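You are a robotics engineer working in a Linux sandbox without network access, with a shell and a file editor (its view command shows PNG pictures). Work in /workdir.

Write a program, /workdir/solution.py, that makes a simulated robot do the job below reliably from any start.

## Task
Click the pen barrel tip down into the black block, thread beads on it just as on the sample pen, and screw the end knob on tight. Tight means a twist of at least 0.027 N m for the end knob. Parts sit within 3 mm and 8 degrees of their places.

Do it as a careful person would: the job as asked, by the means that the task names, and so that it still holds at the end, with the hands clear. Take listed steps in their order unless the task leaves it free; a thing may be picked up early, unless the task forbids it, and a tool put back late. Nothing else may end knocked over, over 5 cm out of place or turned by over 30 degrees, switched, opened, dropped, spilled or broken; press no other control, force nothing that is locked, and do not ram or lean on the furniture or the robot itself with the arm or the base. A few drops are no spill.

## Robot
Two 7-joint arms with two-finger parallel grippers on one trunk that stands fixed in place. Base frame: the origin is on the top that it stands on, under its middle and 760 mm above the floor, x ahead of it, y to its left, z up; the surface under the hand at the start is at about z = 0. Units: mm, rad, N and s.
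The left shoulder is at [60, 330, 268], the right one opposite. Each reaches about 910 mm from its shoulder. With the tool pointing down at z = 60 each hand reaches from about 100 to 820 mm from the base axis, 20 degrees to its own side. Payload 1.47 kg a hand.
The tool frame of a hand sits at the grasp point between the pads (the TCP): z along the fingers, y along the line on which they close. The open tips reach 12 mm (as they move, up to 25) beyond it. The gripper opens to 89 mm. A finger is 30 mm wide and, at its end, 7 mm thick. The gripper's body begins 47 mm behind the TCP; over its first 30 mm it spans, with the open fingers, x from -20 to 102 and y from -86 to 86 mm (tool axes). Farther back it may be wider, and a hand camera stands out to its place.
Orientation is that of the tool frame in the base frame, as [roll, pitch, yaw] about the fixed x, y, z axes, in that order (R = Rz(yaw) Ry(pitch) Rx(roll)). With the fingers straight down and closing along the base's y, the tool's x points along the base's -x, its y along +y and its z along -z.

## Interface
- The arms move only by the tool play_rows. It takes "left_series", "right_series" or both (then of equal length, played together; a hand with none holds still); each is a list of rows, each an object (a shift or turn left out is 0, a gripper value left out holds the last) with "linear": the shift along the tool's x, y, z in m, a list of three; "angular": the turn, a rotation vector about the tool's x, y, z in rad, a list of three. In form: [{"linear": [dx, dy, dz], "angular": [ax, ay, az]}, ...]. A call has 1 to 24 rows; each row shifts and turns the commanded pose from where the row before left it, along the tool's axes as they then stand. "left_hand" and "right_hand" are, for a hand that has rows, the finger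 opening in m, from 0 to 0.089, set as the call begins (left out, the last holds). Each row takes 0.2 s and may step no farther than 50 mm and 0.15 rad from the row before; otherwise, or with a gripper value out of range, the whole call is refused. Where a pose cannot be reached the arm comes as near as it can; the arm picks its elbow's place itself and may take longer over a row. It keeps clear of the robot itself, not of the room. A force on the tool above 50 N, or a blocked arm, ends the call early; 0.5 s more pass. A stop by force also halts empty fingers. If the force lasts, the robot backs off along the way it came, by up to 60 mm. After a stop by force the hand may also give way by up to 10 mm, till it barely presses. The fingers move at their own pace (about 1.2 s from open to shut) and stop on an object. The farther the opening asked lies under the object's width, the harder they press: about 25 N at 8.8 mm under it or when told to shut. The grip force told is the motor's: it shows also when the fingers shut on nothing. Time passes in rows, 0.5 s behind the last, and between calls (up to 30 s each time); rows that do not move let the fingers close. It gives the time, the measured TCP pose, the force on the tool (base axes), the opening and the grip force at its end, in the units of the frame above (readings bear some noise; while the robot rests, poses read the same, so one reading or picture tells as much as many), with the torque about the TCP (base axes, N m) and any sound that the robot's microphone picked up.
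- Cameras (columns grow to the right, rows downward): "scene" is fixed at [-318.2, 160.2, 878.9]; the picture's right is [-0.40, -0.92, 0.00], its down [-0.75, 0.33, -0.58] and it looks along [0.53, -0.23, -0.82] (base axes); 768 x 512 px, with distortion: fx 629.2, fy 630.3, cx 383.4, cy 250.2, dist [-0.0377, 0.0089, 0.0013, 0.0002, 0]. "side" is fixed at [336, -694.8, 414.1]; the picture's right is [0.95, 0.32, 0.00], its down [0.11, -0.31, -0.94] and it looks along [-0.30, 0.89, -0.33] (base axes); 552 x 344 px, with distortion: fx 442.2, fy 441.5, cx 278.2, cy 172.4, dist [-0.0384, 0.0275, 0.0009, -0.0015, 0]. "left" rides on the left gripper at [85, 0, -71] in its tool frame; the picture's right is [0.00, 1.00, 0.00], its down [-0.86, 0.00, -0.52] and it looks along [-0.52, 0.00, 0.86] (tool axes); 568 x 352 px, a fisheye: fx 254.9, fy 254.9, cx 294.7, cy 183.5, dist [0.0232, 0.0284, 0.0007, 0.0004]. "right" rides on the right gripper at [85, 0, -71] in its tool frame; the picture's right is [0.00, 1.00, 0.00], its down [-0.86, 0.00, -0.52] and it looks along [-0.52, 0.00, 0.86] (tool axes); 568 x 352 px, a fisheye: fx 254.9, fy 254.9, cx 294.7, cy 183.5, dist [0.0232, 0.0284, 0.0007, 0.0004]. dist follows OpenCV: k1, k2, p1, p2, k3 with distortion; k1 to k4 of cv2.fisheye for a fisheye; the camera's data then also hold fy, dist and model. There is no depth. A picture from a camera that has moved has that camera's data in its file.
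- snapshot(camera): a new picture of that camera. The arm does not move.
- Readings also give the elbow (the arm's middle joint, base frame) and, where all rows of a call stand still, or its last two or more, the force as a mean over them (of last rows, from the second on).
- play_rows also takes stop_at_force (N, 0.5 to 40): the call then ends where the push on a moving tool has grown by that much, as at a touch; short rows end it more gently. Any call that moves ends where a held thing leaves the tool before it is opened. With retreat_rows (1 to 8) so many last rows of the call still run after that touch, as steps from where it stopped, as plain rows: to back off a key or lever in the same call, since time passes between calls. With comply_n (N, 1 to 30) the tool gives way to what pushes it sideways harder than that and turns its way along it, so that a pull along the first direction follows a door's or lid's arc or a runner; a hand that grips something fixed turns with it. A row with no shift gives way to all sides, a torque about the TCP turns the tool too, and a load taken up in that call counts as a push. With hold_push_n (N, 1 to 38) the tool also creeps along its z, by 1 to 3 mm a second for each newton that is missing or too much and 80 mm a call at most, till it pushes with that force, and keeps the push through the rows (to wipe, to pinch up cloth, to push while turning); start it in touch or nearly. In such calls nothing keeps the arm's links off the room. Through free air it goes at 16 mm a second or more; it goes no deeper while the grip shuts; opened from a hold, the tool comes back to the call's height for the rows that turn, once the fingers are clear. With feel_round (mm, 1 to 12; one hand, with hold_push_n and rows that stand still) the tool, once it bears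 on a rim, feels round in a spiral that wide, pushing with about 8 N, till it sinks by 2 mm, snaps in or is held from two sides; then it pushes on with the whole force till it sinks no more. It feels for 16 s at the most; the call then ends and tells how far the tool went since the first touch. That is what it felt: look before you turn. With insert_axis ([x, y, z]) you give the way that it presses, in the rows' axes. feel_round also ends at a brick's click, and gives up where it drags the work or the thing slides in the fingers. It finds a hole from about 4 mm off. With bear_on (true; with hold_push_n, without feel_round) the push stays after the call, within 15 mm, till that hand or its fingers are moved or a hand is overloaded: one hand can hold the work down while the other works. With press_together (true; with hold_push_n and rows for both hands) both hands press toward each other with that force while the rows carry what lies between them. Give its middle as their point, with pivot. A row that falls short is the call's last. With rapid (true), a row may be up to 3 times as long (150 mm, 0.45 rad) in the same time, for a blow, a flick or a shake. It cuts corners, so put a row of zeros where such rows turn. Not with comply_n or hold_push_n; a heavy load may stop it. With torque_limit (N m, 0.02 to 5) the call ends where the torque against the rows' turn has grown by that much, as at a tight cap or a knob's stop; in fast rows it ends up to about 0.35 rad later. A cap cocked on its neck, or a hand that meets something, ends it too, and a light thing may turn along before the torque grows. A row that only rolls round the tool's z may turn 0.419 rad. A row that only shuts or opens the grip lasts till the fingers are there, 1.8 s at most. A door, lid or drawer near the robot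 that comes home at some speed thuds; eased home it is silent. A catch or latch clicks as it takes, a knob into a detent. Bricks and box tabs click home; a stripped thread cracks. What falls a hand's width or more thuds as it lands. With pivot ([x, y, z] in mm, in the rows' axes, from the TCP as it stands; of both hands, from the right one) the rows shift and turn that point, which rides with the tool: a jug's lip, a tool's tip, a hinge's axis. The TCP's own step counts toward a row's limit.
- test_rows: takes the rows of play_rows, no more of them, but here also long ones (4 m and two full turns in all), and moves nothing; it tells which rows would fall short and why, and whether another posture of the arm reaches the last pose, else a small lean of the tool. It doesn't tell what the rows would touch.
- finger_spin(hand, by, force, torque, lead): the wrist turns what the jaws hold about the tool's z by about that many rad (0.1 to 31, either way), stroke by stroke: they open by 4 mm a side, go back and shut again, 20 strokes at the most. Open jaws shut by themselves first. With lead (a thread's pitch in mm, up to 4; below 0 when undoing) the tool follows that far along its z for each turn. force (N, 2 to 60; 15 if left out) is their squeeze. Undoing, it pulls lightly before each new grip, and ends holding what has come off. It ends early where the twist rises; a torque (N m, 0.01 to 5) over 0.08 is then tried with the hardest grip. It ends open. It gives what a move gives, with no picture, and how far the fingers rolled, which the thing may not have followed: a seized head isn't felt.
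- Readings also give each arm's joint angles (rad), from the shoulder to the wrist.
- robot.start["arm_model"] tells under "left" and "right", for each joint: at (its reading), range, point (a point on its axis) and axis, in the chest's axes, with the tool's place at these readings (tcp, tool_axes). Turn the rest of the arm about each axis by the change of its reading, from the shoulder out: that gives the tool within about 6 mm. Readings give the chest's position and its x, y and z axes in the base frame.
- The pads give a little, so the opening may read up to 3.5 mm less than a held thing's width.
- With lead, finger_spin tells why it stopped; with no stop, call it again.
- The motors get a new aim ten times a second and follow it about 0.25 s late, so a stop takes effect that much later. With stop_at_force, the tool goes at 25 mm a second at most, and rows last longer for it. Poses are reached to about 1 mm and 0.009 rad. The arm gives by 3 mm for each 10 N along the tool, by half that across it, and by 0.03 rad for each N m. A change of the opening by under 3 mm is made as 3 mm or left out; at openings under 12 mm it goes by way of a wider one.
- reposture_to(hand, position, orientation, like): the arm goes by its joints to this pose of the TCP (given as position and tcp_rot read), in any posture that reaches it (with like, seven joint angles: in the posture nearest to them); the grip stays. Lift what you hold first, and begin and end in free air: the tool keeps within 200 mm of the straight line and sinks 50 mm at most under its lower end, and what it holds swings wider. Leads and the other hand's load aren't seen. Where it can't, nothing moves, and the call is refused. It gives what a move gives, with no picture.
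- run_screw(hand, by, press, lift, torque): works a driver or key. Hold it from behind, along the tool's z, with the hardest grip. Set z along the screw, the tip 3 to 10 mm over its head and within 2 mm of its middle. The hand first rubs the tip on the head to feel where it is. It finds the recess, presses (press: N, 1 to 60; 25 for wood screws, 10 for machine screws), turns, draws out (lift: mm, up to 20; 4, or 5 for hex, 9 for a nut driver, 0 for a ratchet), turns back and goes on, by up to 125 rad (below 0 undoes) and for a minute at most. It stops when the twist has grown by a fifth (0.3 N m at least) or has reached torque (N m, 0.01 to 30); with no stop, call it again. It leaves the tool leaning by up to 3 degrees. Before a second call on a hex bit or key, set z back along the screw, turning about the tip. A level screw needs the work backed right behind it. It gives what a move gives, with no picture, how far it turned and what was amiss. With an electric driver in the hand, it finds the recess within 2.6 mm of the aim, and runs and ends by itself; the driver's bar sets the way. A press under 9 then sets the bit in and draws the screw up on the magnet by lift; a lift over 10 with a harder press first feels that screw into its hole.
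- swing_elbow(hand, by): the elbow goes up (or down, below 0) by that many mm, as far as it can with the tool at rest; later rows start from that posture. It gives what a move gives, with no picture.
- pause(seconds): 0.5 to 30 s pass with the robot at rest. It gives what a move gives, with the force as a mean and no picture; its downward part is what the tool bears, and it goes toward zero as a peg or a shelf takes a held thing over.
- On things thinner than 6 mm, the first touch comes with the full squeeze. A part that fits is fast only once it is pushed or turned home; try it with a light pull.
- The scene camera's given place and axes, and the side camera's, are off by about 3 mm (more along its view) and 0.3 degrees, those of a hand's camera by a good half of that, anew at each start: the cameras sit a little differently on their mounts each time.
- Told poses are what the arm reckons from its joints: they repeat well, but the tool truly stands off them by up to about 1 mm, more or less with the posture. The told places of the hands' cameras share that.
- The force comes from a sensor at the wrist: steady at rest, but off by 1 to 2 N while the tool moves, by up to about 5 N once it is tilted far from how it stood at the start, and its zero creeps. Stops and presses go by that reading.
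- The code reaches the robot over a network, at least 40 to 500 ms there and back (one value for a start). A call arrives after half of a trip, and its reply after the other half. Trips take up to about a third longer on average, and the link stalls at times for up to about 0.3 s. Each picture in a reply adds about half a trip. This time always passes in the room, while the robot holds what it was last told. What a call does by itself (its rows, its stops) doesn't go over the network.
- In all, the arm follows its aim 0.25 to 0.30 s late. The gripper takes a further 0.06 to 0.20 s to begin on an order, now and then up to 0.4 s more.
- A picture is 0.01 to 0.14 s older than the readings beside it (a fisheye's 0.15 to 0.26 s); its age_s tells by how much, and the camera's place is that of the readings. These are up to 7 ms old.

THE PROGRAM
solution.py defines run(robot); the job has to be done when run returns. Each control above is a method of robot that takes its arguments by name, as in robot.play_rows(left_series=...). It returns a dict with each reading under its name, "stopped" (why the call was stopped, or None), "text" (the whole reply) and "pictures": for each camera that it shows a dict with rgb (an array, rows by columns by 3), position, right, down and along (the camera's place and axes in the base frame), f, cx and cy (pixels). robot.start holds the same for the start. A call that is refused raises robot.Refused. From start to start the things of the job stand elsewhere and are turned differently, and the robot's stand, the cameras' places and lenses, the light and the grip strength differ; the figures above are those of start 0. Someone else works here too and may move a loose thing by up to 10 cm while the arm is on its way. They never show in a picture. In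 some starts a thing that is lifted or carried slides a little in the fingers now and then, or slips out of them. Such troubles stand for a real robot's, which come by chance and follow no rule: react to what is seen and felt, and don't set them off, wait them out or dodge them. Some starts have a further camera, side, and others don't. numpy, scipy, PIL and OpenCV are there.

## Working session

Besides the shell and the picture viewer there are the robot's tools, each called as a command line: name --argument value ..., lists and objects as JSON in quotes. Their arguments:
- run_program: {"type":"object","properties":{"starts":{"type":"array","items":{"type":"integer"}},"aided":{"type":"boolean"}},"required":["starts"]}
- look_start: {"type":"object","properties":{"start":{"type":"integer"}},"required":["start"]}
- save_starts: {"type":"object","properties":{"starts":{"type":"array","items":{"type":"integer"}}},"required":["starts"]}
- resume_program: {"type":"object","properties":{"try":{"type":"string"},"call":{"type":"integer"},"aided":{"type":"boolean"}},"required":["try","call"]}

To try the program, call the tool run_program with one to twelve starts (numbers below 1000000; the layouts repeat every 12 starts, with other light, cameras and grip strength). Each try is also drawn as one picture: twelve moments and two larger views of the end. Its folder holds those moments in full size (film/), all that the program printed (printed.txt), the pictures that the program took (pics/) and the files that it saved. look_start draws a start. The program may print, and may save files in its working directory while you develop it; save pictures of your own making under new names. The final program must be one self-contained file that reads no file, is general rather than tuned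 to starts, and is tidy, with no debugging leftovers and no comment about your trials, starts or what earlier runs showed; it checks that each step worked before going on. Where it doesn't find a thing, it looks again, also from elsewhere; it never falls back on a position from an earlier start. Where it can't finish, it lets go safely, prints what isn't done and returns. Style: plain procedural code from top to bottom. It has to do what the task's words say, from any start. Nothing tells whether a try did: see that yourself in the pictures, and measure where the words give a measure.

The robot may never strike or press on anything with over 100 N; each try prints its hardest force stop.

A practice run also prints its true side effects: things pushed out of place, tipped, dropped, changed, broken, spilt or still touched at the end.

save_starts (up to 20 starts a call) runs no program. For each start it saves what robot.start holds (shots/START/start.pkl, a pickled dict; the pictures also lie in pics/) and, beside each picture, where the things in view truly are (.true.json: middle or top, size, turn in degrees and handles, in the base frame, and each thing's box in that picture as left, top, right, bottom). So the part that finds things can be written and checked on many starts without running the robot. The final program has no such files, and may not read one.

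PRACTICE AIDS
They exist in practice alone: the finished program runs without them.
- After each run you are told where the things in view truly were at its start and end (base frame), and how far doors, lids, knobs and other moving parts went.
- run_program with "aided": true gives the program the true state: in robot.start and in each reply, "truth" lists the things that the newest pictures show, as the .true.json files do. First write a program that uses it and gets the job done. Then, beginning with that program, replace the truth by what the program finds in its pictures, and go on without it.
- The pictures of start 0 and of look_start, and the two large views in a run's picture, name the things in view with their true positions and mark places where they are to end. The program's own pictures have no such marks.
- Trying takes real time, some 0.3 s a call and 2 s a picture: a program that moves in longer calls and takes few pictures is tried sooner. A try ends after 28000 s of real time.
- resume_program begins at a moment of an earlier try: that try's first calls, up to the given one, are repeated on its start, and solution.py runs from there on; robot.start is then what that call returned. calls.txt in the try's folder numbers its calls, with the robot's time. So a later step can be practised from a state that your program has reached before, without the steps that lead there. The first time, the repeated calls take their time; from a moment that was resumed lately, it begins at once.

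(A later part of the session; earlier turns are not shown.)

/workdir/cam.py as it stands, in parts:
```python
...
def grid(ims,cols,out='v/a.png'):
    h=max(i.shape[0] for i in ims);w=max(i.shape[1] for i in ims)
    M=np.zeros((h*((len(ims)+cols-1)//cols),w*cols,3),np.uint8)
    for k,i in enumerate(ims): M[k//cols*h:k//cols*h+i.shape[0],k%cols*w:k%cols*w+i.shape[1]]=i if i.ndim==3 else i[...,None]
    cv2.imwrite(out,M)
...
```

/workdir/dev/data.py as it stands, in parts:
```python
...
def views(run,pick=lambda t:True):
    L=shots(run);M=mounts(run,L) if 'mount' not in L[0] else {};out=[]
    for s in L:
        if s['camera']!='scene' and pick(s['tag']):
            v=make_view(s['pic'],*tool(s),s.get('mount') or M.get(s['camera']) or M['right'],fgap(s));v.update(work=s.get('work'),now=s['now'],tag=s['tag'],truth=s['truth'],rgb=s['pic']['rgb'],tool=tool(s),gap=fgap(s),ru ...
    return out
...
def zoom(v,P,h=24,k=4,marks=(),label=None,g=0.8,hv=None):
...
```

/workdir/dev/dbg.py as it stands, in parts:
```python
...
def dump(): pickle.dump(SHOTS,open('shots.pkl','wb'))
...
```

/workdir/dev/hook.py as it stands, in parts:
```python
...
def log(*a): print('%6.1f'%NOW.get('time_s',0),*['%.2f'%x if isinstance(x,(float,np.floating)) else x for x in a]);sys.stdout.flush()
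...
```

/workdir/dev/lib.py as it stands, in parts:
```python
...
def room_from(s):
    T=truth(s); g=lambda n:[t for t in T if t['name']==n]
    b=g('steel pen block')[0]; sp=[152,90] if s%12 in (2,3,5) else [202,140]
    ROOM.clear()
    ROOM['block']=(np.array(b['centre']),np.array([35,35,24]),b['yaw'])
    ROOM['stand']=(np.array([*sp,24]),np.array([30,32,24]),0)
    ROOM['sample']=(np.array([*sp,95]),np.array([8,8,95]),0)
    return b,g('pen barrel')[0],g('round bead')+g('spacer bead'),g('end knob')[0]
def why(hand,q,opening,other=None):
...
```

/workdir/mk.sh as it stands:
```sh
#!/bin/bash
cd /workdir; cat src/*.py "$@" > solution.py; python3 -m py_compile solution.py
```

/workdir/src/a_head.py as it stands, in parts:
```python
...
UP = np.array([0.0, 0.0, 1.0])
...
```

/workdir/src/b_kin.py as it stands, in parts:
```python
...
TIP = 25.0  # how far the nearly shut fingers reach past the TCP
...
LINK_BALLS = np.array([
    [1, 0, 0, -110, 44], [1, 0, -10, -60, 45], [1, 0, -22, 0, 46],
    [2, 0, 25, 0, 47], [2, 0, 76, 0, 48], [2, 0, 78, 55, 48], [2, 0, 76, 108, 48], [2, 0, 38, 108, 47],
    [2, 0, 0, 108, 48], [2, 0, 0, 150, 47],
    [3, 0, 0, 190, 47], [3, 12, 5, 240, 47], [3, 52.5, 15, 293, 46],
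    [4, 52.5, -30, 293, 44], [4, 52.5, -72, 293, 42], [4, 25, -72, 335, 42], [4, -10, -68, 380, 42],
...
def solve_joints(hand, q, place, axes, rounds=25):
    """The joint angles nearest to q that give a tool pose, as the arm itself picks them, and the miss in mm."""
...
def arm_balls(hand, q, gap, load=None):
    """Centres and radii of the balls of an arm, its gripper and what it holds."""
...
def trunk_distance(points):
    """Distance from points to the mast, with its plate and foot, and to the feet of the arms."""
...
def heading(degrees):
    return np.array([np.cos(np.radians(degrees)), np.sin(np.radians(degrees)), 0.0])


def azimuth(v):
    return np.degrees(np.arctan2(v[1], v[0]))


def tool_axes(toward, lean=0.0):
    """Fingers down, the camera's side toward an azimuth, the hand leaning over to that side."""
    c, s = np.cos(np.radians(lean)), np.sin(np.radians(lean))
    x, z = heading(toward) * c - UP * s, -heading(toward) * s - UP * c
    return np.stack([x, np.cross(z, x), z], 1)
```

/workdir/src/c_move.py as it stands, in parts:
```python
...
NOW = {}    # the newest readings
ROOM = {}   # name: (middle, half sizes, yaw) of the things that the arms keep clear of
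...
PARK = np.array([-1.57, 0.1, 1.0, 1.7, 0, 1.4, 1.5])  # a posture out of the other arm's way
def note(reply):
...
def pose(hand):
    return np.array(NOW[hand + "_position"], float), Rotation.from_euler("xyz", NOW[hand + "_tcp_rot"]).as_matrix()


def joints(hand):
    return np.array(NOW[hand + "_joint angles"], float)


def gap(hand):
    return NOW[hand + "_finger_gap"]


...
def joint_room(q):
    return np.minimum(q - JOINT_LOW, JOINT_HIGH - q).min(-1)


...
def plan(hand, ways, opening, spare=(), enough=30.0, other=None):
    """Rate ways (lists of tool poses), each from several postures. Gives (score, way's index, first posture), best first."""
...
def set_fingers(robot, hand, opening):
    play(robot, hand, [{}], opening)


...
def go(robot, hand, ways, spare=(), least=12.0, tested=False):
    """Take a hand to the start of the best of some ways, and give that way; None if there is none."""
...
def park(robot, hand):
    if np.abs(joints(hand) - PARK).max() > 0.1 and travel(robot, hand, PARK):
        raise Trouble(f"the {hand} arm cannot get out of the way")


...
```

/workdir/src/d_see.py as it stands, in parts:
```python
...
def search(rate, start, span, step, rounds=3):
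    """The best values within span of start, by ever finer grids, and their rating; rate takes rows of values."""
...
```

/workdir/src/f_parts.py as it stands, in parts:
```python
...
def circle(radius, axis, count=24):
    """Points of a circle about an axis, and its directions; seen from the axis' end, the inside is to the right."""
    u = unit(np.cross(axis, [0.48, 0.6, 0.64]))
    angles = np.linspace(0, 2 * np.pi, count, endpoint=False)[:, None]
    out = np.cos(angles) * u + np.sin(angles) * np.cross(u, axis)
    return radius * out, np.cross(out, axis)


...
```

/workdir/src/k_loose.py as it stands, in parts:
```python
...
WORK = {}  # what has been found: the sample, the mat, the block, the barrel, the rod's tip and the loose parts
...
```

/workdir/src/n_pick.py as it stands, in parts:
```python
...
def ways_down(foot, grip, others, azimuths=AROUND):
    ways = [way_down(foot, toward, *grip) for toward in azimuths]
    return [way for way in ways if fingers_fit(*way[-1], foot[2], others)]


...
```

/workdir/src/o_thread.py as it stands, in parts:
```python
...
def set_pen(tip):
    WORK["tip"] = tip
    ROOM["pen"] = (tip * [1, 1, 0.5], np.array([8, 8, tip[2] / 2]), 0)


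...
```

View /workdir/runs/030_start156/film.png

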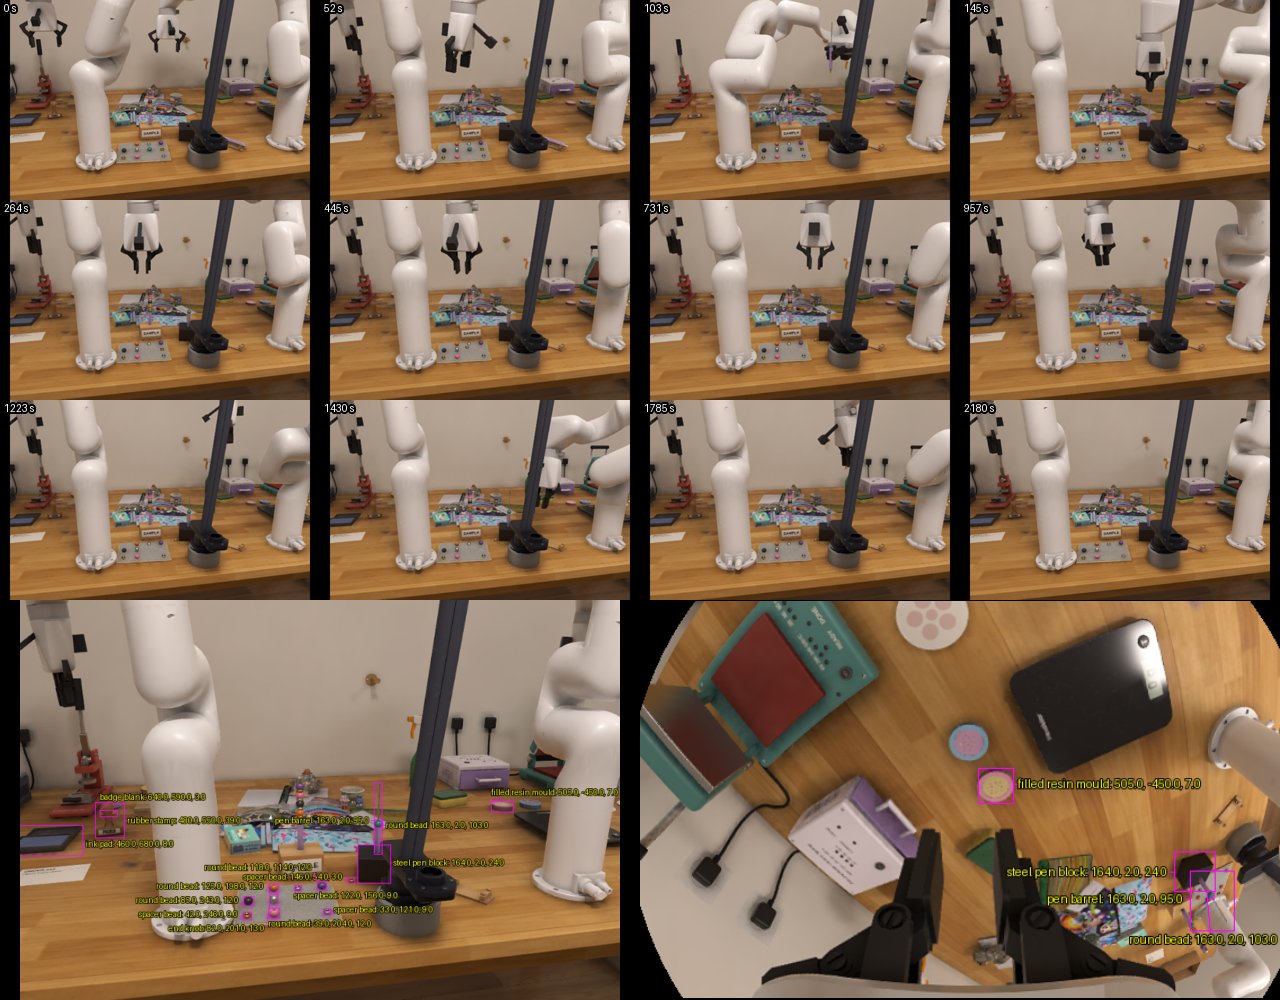

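```bash
cd /workdir && cat > v/t2.py <<'E'
exec(open('/workdir/dev/lib.py').read())
for s in range(12):
    b,bar,beads,knob=room_from(s)
    d=sorted((round(np.hypot(t['centre'][0]-60,t['centre'][1]-330)),t['centre'][:2],t['name'][:5]) for t in beads+[knob])
    print(s,b['centre'][:2],d[:3])
E
python3 v/t2.py; ls shots; grep -h 'bring\|fetch' runs/027_start132/log.txt | head -20
```

```text
0 [164.0, 2.0] [(86, [42.0, 246.0], 'space'), (91, [85.0, 243.0], 'round'), (128, [39.0, 204.0], 'round')]
1 [103.0, 18.0] [(99, [82.0, 233.0], 'round'), (101, [39.0, 231.0], 'space'), (141, [83.0, 191.0], 'end k')]
2 [90.0, -77.0] [(120, [30.0, 214.0], 'round'), (134, [-13.0, 218.0], 'space'), (162, [26.0, 172.0], 'end k')]
3 [103.0, -61.0] [(118, [20.0, 219.0], 'round'), (139, [-23.0, 219.0], 'space'), (154, [63.0, 176.0], 'round')]
4 [159.0, -9.0] [(104, [32.0, 230.0], 'round'), (130, [86.0, 203.0], 'round'), (133, [-9.0, 216.0], 'space')]
5 [107.0, -65.0] [(125, [10.0, 215.0], 'round'), (146, [-33.0, 217.0], 'space'), (159, [51.0, 171.0], 'round')]
6 [108.0, 11.0] [(90, [29.0, 245.0], 'space'), (94, [71.0, 237.0], 'round'), (132, [21.0, 204.0], 'round')]
7 [166.0, 9.0] [(121, [7.0, 221.0], 'round'), (145, [56.0, 185.0], 'round'), (149, [-35.0, 215.0], 'space')]
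8 [139.0, 5.0] [(113, [28.0, 222.0], 'round'), (135, [-15.0, 218.0], 'space'), (148, [74.0, 183.0], 'round')]
9 [168.0, -3.0] [(114, [40.0, 218.0], 'round'), (137, [-1.0, 207.0], 'space'), (147, [92.0, 187.0], 'round')]
10 [143.0, -21.0] [(117, [19.0, 220.0], 'round'), (142, [70.0, 188.0], 'round'), (144, [-23.0, 212.0], 'space')]
11 [163.0, 11.0] [(104, [25.0, 232.0], 'round'), (129, [-18.0, 227.0], 'space'), (135, [73.0, 196.0], 'round')]
0
1
10
11
12
13
14
15
16
17
18
19
2
3
4
5
6
7
8
9
 178.3 fetch round [ 78.23 159.68   6.  ] attempt 0
 210.6 fetch spacer [ 75.33 117.89   6.  ] attempt 0
 242.0 fetch round [124.33 198.33   6.  ] attempt 0
 242.0 bring out right (0, -9) [124.33 198.33   6.  ] [array([103.93, 178.17,   6.  ]), array([ 78.7 , 163.05,   6.  ]), array([ 88.07, 128.23,   6.  ])]
 269.5 fetch round [124.28 197.78   6.  ] attempt 1
 269.5 bring out right (0, -9) [124.28 197.78   6.  ] [array([103.43, 178.17,   6.  ]), array([ 78.2 , 163.05,   6.  ]), array([ 87.57, 128.23,   6.  ])]
 298.5 fetch round [124.28 197.72   6.  ] attempt 2
 298.5 bring out right (0, -9) [124.28 197.72   6.  ] [array([103.43, 177.67,   6.  ]), array([ 78.2 , 162.55,   6.  ]), array([ 87.57, 127.73,   6.  ])]
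 331.7 fetch round [124.67 198.     6.  ] attempt 3
 331.7 bring out right (0, -9) [124.67 198.     6.  ] [array([103.93, 178.17,   6.  ]), array([ 78.7 , 163.05,   6.  ]), array([ 88.07, 128.23,   6.  ])]
 389.1 fetch round [ 79.07 162.73   6.  ] attempt 4
 423.8 fetch spacer [ 32.38 120.61   6.  ] attempt 0
 454.1 fetch spacer [ 32.1  120.84   6.  ] attempt 1
 497.6 fetch spacer [121.33 156.72   6.  ] attempt 0
 531.0 fetch round [ 84.84 243.5    6.  ] attempt 0
 531.0 bring out right (28, 12.5) [ 84.84 243.5    6.  ] [array([117.19, 194.7 ,   6.  ]), array([ 78.7 , 163.55,   6.  ]), array([102.63, 161.72,   6.  ])]
 580.0 fetch round [ 85.   242.88   6.  ] attempt 1
 618.7 fetch round [ 85.11 242.61   6.  ] attempt 2
 618.7 bring out right (28, 12.5) [ 85.11 242.61   6.  ] [array([ 81.3 , 196.45,   6.  ]), array([117.19, 193.7 ,   6.  ]), array([ 56.07, 181.33,   6.  ])]
 685.2 fetch round [ 72.89 177.11   6.  ] attempt 3
```

```bash
cd /workdir && cat dev/base.py | head -40; grep -v ' shot \|   want\|   extra\| go ' runs/027_start132/log.txt | tail -22 | cut -c1-200; head -c 1500 runs/030_start156/calls.txt; grep -n 'test_rows' runs/030_start156/calls.txt | head -5 | cut -c1-600; ls runs/030_start156
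```

```text
import numpy as np, cv2, json, pickle, time
from scipy.spatial.transform import Rotation as Rot
np.set_printoptions(precision=2,suppress=True,linewidth=160)
S={}
def note(r):
    S.update({k:v for k,v in r.items() if k!='pictures'}); return r
def pose(h):
    return np.array(S[h+'_position'],float), Rot.from_euler('xyz',S[h+'_tcp_rot']).as_matrix()
def tool(az,tilt=0.0):
    """camera side (tool x) toward azimuth az; tilt>0 swings the fingers toward the camera side (camera goes up)"""
    a=np.radians(az);t=np.radians(tilt)
    h=np.array([np.cos(a),np.sin(a),0]);up=np.array([0,0,1.])
    x=h*np.cos(t)+up*np.sin(t); z=h*np.sin(t)-up*np.cos(t)
    return np.stack([x,np.cross(z,x),z],1)
def rows_between(p0,R0,p1,R1,step=40,turn=0.14):
    rv=Rot.from_matrix(R0.T@R1).as_rotvec()
    n=max(1,int(np.ceil(np.linalg.norm(p1-p0)/step)),int(np.ceil(np.linalg.norm(rv)/turn)))
    out=[];R=R0
    for i in range(n):
        out.append({'linear':(R.T@(p1-p0)/n/1000).tolist(),'angular':(rv/n).tolist()})
        R=R@Rot.from_rotvec(rv/n).as_matrix()
    return out
def move(robot,h,p,R=None,gap=None,step=40,**kw):
    p0,R0=pose(h); R=R0 if R is None else R; p=np.array(p,float)
    rows=rows_between(p0,R0,p,R,step)
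    for i in range(0,len(rows),24):
        a={h+'_series':rows[i:i+24]}
        if gap is not None: a[h+'_hand']=gap/1000
        r=note(robot.play_rows(**a,**kw))
        if r['stopped']: print('STOP',r['stopped']);break
    q,Q=pose(h)
    print(h,'at',q,'err',q-p,np.degrees(Rot.from_matrix(Q@R.T).as_rotvec()),'F',S[h+'_force'],'gap',S[h+'_finger_gap'],'t',S['time_s'],list(r.get('pictures',{})),S[h+'_joint angles'])
    return r
def snap(robot,c):
    return note(robot.snapshot(camera=c))['pictures'][c]
 618.7 mat [ 80.   179.5    6.    85.62] 3.98
 618.7 fetch round [ 85.11 242.61   6.  ] attempt 2
 618.7 bring out right (28, 12.5) [ 85.11 242.61   6.  ] [array([ 81.3 , 196.45,   6.  ]), array([117.19, 193.7 ,   6.  ]), array([ 56.07, 181.33,   6.  ])]
 640.3 near round [ 0.57 -0.07  0.  ] [1.76 0.97 1.38] [67.  4. 15.] misfit 0.31 TRUE round [85.0, 243.0, 12.0] off [ 0.7 -0.5 -0.5] tilt 0
 649.5 grip 15.70 [11.71  0.   21.77] floor 0.28
 685.2 mat [ 80.   180.     6.    85.62] 4.02
 685.2 fetch round [ 72.89 177.11   6.  ] attempt 3
 690.8 near round [-0.44 -1.1   0.  ] [1.66 1.14 1.19] [69.  3. 12.] misfit 0.48 TRUE round [73.0, 177.0, 12.0] off [-0.6 -1.  -0.5] tilt 180
 699.4 grip 15.70 [-8.7  0.  20.1] floor 0.40
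 708.4 aim round [-9.22  0.   20.1 ] 1.60 TRUE round [162.0, 3.0, 204.0] off [ 0.1 -0.1  0.2] tilt 179 tip [0.5 0.1 0. ] 3.56
 716.3 thread round depth 29.90 of 30 15.70
 719.6 on? round 2.45 [75.  5. 14.] [68.  8. 20.] TRUE round [162.0, 2.0, 136.0] off [ 0.3  0.7 -0.2] tilt 180
 722.1 fetch spacer [188.85 101.69   0.  ] attempt 0
 756.2 mat [ 80.   180.5    6.    85.62] 4.02
 780.0 mat [ 80.   180.     6.    85.62] 4.06
 806.7 mat [ 80.   179.5    6.    85.62] 4.05
 806.7 fetch spacer [187.77 101.57   0.  ] attempt 3
 843.1 mat [ 79.5  180.     6.    85.62] 4.06
 866.6 mat [ 80.   180.     6.    85.62] 4.13
 866.6 fetch spacer [ 30.88 258.13   6.  ] attempt 5
 895.4 mat [ 80.   179.5    6.    85.62] 4.06
Not done: the next part (spacer) cannot be found or taken
1 1.7 s reposture_to
2 2.9 s reposture_to
3 4.0 s reposture_to
4 4.9 s play_rows
5 7.1 s reposture_to
6 8.7 s play_rows
7 9.9 s pause
8 10.0 s snapshot
9 11.1 s play_rows
10 15.7 s reposture_to
11 16.5 s play_rows
12 17.6 s pause
13 17.8 s snapshot
14 18.8 s play_rows
15 20.5 s reposture_to
16 21.4 s play_rows
17 22.5 s pause
18 22.6 s snapshot
19 23.7 s play_rows
20 27.7 s reposture_to
21 28.7 s play_rows
22 29.9 s pause
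23 30.0 s snapshot
24 31.2 s play_rows
25 32.6 s reposture_to
26 33.7 s play_rows
27 34.8 s pause
28 34.9 s snapshot
29 36.2 s play_rows
30 37.9 s reposture_to
31 39.5 s reposture_to
32 40.9 s play_rows
33 42.0 s pause
34 42.1 s snapshot
35 43.8 s play_rows
36 46.0 s reposture_to
37 48.2 s reposture_to
38 49.5 s play_rows
39 50.6 s pause
40 50.8 s snapshot
41 52.2 s play_rows
42 54.2 s reposture_to
43 56.3 s reposture_to
44 58.8 s reposture_to
45 60.1 s play_rows
46 61.2 s pause
47 61.3 s snapshot
48 62.8 s play_rows
49 66.3 s reposture_to
50 67.8 s reposture_to
51 69.7 s play_rows
52 71.2 s reposture_to
53 72.8 s reposture_to
54 74.3 s reposture_to
55 75.4 s pause
56 75.6 s snapshot
57 77.4 s play_rows
58 78.5 s pause
59 78.7 s snapshot
60 80.2 s play_rows
61 81.0 s play_rows
62 84.3 s play_rows
63 85.5 s play_rows
64 87.6 s play_rows
65 88.7 s reposture_to
66 89.9 s reposture_to
67 91.0 s reposture_to
68 92.2 s play_rows
69 93.3 s pause
70 93.5 s snapshot
71 94.9 s play_rows
72 97.5 s reposture_to
73 99.5 s reposture_to
74 102.8 s reposture_to
75 104.4 s p114:114 150.2 s test_rows
176:176 267.6 s test_rows
178:178 269.0 s test_rows
244:244 399.6 s test_rows
337:337 592.7 s test_rows
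calls.txt
film
film.png
log.txt
pics
printed.txt
shots.pkl
solution.py
```

```bash
cd /workdir && cat > v/t2.py <<'E'
exec(open('/workdir/dev/data.py').read())
V=views('030_start156',lambda t:t=='survey')
ims=[zoom(v,[45,255,20],60,3.4,marks=[np.array([60,330,0])+circle(63,UP,60)[0]+h*UP for h in (0,)]+[np.array([60,330,0])+circle(46,UP,60)[0]+h*UP for h in (60,)],label=i) for i,v in enumerate(V[:9])]
grid(ims,3)
E
python3 v/t2.py; sed -n 1,60p dev/../cam.py 2>/dev/null | grep -n 'def grid' -A8
```

```text
(no output)
```

View /workdir/v/a.png

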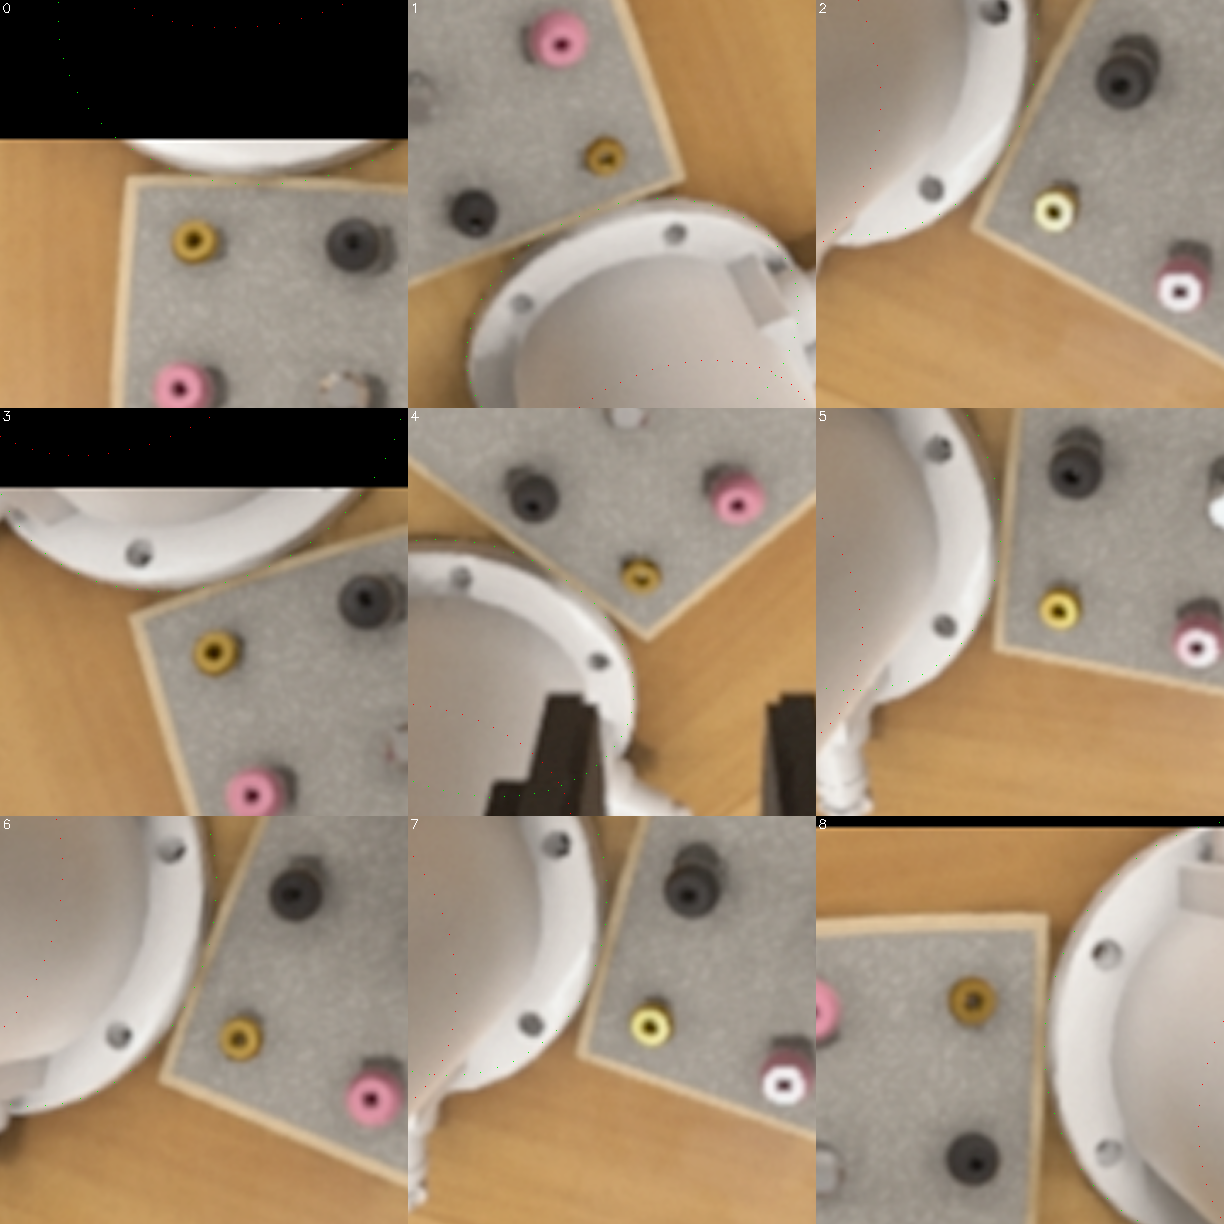

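```bash
cd /workdir && cat > v/t2.py <<'E'
exec(open('/workdir/dev/lib.py').read())
NOW.update({'left_joint angles':PARK,'right_joint angles':PARK,'left_finger_gap':89,'right_finger_gap':23})
for s,idx in ((0,0),(0,1),(6,0),(6,1),(1,0),(1,1)):
    b,bar,beads,knob=room_from(s);set_pen(np.array([*b['centre'][:2],181.]))
    WORK['mat']=np.array([80,180,6,86.])
    t=sorted(beads,key=lambda t:np.hypot(t['centre'][0]-60,t['centre'][1]-330))[idx]
    foot=np.array([*t['centre'][:2],6.]);others=[{'foot':np.array([*o['centre'][:2],6.])} for o in beads+[knob] if o is not t]
    print('layout',s,t['name'],foot)
    for grip in [(28,12.5),(28,15),(20,15),(-35,-12.5),(-45,-13),(-45,-15),(-55,-14),(-62,-14)]:
        ways=ways_down(foot,grip,others,np.arange(0,360,7.5))
        P=plan('right',ways,23,other=(PARK,89))
        if not P: print('  ',grip,len(ways),'none');continue
        sc,w,q=P[0];way=ways[w]
        q2=q
        for p,a in way: q2,_=solve_joints('right',q2,p,a)
        print('  ',grip,len(ways),'%.1f az %.0f'%(sc,azimuth(way[0][1][:,0])),'top',why('right',q,23),'low',why('right',q2,23),'jr %.2f'%joint_room(q2))
E
python3 v/t2.py
```

```text
layout 0 spacer bead [ 42. 246.   6.]
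   (28, 12.5) 48 7.5 az -105 top {} low {'trunk': (2, 7, 22)} jr 0.54
   (28, 15) 48 5.3 az -105 top {} low {'trunk': (0, 7, 22), 'other': (29, 7, 10)} jr 0.53
   (20, 15) 46 0.3 az -112 top {} low {'trunk': (-5, 7, 22), 'other': (13, 7, 10)} jr 0.71
   (-35, -12.5) 48 1.9 az 7 top {'trunk': (13, 5, 20)} low {'trunk': (-4, 7, 26), 'other': (16, 7, 12)} jr 0.68
   (-45, -13) 48 8.0 az 15 top {'trunk': (14, 5, 22)} low {'trunk': (1, 7, 31), 'other': (20, 7, 12)} jr 0.88
   (-45, -15) 48 7.2 az 15 top {'trunk': (13, 5, 22)} low {'trunk': (1, 7, 31), 'other': (19, 7, 12)} jr 0.88
   (-55, -14) 47 9.6 az 15 top {} low {'trunk': (3, 7, 34), 'table': (29, 7, 10)} jr 0.80
   (-62, -14) 29 -0.2 az 7 top {} low {'trunk': (-4, 7, 25), 'table': (16, 7, 10)} jr 0.81
layout 0 round bead [ 85. 243.   6.]
   (28, 12.5) 44 13.4 az -75 top {} low {'trunk': (7, 7, 22), 'pen': (16, 5, 24)} jr 0.33
   (28, 15) 44 11.3 az -75 top {} low {'trunk': (5, 7, 22), 'pen': (18, 5, 24)} jr 0.32
   (20, 15) 46 5.7 az -60 top {} low {'trunk': (-1, 7, 32), 'stand': (22, 7, 12), 'other': (17, 7, 10)} jr 0.58
   (-35, -12.5) 48 2.6 az 165 top {'other': (28, 7, 15)} low {'trunk': (4, 7, 21), 'sample': (17, 5, 24), 'other': (15, 7, 12)} jr 0.72
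   (-45, -13) 44 10.6 az 105 top {} low {'trunk': (13, 7, 34), 'sample': (22, 7, 1), 'pen': (24, 6, 28), 'other': (23, 7, 12)} jr 0.52
   (-45, -15) 44 9.2 az 105 top {} low {'trunk': (11, 7, 34), 'sample': (22, 7, 1), 'pen': (25, 6, 28), 'other': (22, 7, 12)} jr 0.53
   (-55, -14) 42 12.2 az 172 top {} low {'trunk': (8, 7, 21), 'table': (29, 7, 10), 'stand': (24, 7, 6), 'sample': (22, 7, 2)} jr 0.85
   (-62, -14) 27 -0.3 az 15 top {} low {'trunk': (-6, 7, 25), 'table': (16, 7, 10)} jr 0.82
layout 6 spacer bead [ 29. 245.   6.]
   (28, 12.5) 48 11.4 az -105 top {'trunk': (26, 6, 26)} low {'trunk': (6, 7, 32)} jr 1.00
   (28, 15) 48 10.1 az -112 top {'trunk': (15, 6, 26)} low {'trunk': (5, 7, 22)} jr 1.04
   (20, 15) 46 4.7 az -120 top {} low {'trunk': (0, 7, 22), 'other': (17, 7, 10)} jr 0.93
   (-35, -12.5) 48 6.2 az 0 top {'trunk': (12, 4, 19)} low {'trunk': (0, 7, 26), 'other': (20, 7, 12)} jr 0.60
   (-45, -13) 48 12.2 az 7 top {} low {'trunk': (5, 7, 25), 'other': (25, 7, 12)} jr 0.88
   (-45, -15) 48 11.9 az 7 top {} low {'trunk': (5, 7, 31), 'other': (24, 7, 12)} jr 0.88
   (-55, -14) 48 13.0 az 23 top {} low {'trunk': (7, 7, 34), 'table': (29, 7, 10)} jr 0.92
   (-62, -14) 28 -0.2 az 7 top {} low {'trunk': (-3, 7, 25), 'table': (16, 7, 10)} jr 0.79
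layout 6 round bead [ 71. 237.   6.]
   (28, 12.5) 45 12.8 az -75 top {} low {'trunk': (8, 7, 32)} jr 1.05
   (28, 15) 46 11.7 az -75 top {} low {'trunk': (6, 7, 32), 'pen': (13, 6, 25)} jr 0.30
   (20, 15) 46 8.0 az -75 top {} low {'trunk': (4, 7, 32), 'other': (20, 7, 10)} jr 0.48
   (-35, -12.5) 48 4.7 az 23 top {'trunk': (29, 6, 26)} low {'trunk': (-2, 7, 25), 'other': (25, 7, 12)} jr 0.80
   (-45, -13) 45 14.1 az 112 top {} low {'trunk': (12, 7, 24), 'sample': (22, 7, 1), 'pen': (22, 6, 28), 'other': (27, 7, 12)} jr 0.54
   (-45, -15) 45 12.7 az 112 top {} low {'trunk': (11, 7, 24), 'sample': (23, 7, 1), 'pen': (22, 6, 28), 'other': (25, 7, 12)} jr 0.54
   (-55, -14) 41 12.7 az 23 top {'trunk': (15, 5, 22)} low {'trunk': (9, 7, 31), 'table': (29, 7, 10)} jr 0.93
   (-62, -14) 25 -0.2 az 7 top {} low {'trunk': (-2, 7, 25), 'table': (16, 7, 10)} jr 0.83
layout 1 round bead [ 82. 233.   6.]
   (28, 12.5) 43 16.5 az -135 top {'trunk': (24, 6, 26)} low {'trunk': (11, 7, 19)} jr 1.06
   (28, 15) 44 15.9 az -60 top {} low {'trunk': (10, 7, 32), 'stand': (13, 7, 12), 'pen': (19, 6, 25)} jr 0.75
   (20, 15) 45 14.0 az -67 top {} low {'trunk': (9, 7, 32), 'sample': (23, 5, 24), 'other': (26, 7, 10)} jr 0.22
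   (-35, -12.5) 48 6.4 az 165 top {} low {'trunk': (12, 7, 21), 'sample': (13, 6, 29), 'other': (25, 7, 12)} jr 0.68
   (-45, -13) 41 10.3 az 112 top {} low {'trunk': (19, 7, 24), 'sample': (11, 7, 1), 'pen': (24, 5, 24)} jr 0.54
   (-45, -15) 41 10.2 az 112 top {} low {'trunk': (18, 7, 24), 'sample': (12, 7, 1), 'pen': (24, 5, 24)} jr 0.54
   (-55, -14) 41 12.2 az 172 top {} low {'trunk': (16, 7, 21), 'table': (29, 7, 10), 'stand': (18, 7, 6), 'sample': (12, 7, 2)} jr 0.87
   (-62, -14) 27 -0.2 az 7 top {} low {'trunk': (-6, 7, 25), 'table': (16, 7, 10)} jr 0.82
layout 1 spacer bead [ 39. 231.   6.]
   (28, 12.5) 48 21.6 az -105 top {} low {'trunk': (17, 7, 22)} jr 0.96
   (28, 15) 48 20.3 az -105 top {} low {'trunk': (15, 7, 22)} jr 0.96
   (20, 15) 45 15.3 az -53 top {} low {'trunk': (9, 7, 29), 'sample': (21, 5, 24)} jr 0.36
   (-35, -12.5) 48 14.6 az 142 top {} low {'trunk': (14, 7, 16), 'sample': (19, 6, 30), 'pen': (23, 6, 25), 'other': (28, 7, 12)} jr 0.98
   (-45, -13) 48 17.0 az 128 top {} low {'trunk': (16, 7, 24), 'sample': (25, 6, 30), 'pen': (24, 5, 24)} jr 0.48
   (-45, -15) 48 17.7 az 128 top {} low {'trunk': (15, 7, 24), 'sample': (25, 6, 30), 'pen': (25, 5, 24)} jr 0.49
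   (-55, -14) 46 13.1 az 7 top {} low {'trunk': (11, 7, 25), 'table': (29, 7, 10)} jr 0.83
   (-62, -14) 29 -0.2 az 7 top {} low {'trunk': (10, 7, 25), 'table': (16, 7, 10)} jr 0.84
```

```bash
cd /workdir && cat > dev/s4.py <<'E'
import re
def one_row(a,b):
    (p0,a0),(p1,a1)=a,b
    return {"linear":((p1-p0)@a0/1000).tolist(),"angular":Rotation.from_matrix(a0.T@a1).as_rotvec().tolist()}
def trial(robot):
    note(robot.start);park(robot,'left')
    ROOM["unseen"] = (np.array([220, 0, 100]), np.array([200, 240, 100]), 0)
    B=np.array([60,330,0.]);out=[];first=3
    for theta in (-65,):
      for name,daz,lean,roll in [('lean28',0,28,0),('lean45',0,45,0),('l28+30',30,28,0),('neg55',180,-55,0),('neg45',180,-45,0),('neg55+40',140,-55,0),('up back',0,0,0),('up side',90,0,0),('up cam',180,0,0),('roll40',90,0,40),('roll-40',-90,0,-40),('roll25',90,0,25),('l12',0,12,0)]:
        axes=tool_axes(theta+daz,lean)@Rotation.from_euler('x',roll,degrees=True).as_matrix()
        if roll and axes[:,2]@heading(theta)>0: axes=tool_axes(theta+daz,lean)@Rotation.from_euler('x',-roll,degrees=True).as_matrix()
        high=B+200*heading(theta)+290*UP
        if not go(robot,'right',[[(high,axes),(B+170*heading(theta)+230*UP,axes)]],least=5): log('no way',name);continue
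        for g in (0,23):
            set_fingers(robot,'right',g)
            for z in (12,25,50,90,130):
                at=lambda d:(B+d*heading(theta)+z*UP-axes@[0,0,TIP],axes)
                d0,d1=190,40
                for step in (7,0.5):
                    ds=d0-step*np.arange(23);stops=[pose('right')]+[at(d) for d in ds]
                    text=robot.test_rows(right_series=[one_row(a,b) for a,b in zip(stops,stops[1:])])['text']
                    if first: print(text);first-=1
                    m=re.search(r'fall short: row (\d+)',text)
                    if not m: d=None;break
                    k=int(m.group(1))-1;d=ds[k];d0=d+8
                    if k==0: d=None;break
                if d is None: log(name,g,z,'??',text[:200]);continue
                q=joints('right')
                for p,a in zip(np.linspace(pose('right')[0],at(d)[0],6),[axes]*6): q,_=solve_joints('right',q,p,a)
                pts,rad=arm_balls('right',q,gap('right'));tr=trunk_distance(pts)-rad;tr[:10]=999
                fp,fr=arm_balls('left',joints('left'),89);ot=(np.linalg.norm(pts[:,None]-fp,axis=-1)-fr).min(1)-rad
                why=re.search(r'\(row \d+: ([^;]*)',text).group(1)
                log(name,'gap',g,'z',z,'d',d,why[-14:],'| trunk %.1f ball %d z %.0f | other %.1f ball %d'%(tr.min(),tr.argmin()-len(LINK_BALLS),pts[tr.argmin(),2],ot.min(),ot.argmin()-len(LINK_BALLS)))
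                out.append((name,g,z,d,at(d),q,why))
    pickle.dump(out,open('probe.pkl','wb'))
E
./mk.sh dev/hook.py dev/s4.py
```

```text
(no output)
```

run_program --starts '[156]' --aided true

```text
start 156: the program ran to its end; ended at 109 s after 267 calls; force stops 0; side effects: none; picture: runs/031_start156/film.png
truly, at the start (base frame, mm): steel pen block middle [164.0, 2.0, 24.0], turned -104.0 degrees; round bead middle [79.0, 159.0, 12.0], turned -94.0 degrees; spacer bead middle [42.0, 246.0, 9.0], turned -94.0 degrees; round bead middle [125.0, 198.0, 12.0], turned -94.0 degrees; spacer bead middle [33.0, 121.0, 9.0], turned -94.0 degrees; round bead middle [85.0, 243.0, 12.0], turned -94.0 degrees; spacer bead middle [122.0, 156.0, 9.0], turned -94.0 degrees; round bead middle [39.0, 204.0, 12.0], turned -94.0 degrees; spacer bead middle [76.0, 118.0, 9.0], turned -94.0 degrees; round bead middle [118.0, 114.0, 12.0], turned -94.0 degrees; pen barrel middle [93.0, -114.0, 20.0], turned -144.0 degrees; end knob middle [82.0, 201.0, 13.0], turned -94.0 degrees; beaded pen middle [481.0, 70.0, 13.0], turned -108.0 degrees; gem painting kit middle [417.0, 11.0, 10.0], turned -90.0 degrees; satin pouch middle [461.0, 30.0, 2.0], turned -90.0 degrees; mesh gift bag middle [499.0, 43.0, 1.0], turned -90.0 degrees
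truly, at the end (base frame, mm): steel pen block middle [164.0, 2.0, 24.0], turned -104.0 degrees; round bead middle [79.0, 159.0, 12.0], turned -94.0 degrees; spacer bead middle [42.0, 246.0, 9.0], turned -94.0 degrees; round bead middle [125.0, 198.0, 12.0], turned -94.0 degrees; spacer bead middle [33.0, 121.0, 9.0], turned -94.0 degrees; round bead middle [85.0, 243.0, 12.0], turned -94.0 degrees; spacer bead middle [122.0, 156.0, 9.0], turned -94.0 degrees; round bead middle [39.0, 204.0, 12.0], turned -94.0 degrees; spacer bead middle [76.0, 118.0, 9.0], turned -94.0 degrees; round bead middle [118.0, 114.0, 12.0], turned -94.0 degrees; pen barrel middle [93.0, -114.0, 20.0], turned -144.0 degrees; end knob middle [82.0, 201.0, 13.0], turned -94.0 degrees; sample pen middle [202.0, 140.0, 100.0], turned -90.0 degrees; sample stand middle [203.0, 140.0, 24.0], turned -90.0 degrees; bead board middle [80.0, 180.0, 3.0], turned -94.0 degrees; rubber stamp middle [480.0, 550.0, 39.0], turned -80.0 degrees
truly, parts that move: flamingo pencil pouch zip slider slides from 0 (shut) to 209 (open) mm: 0 at the start, 0 to 0 on the way, 0 at the end
```

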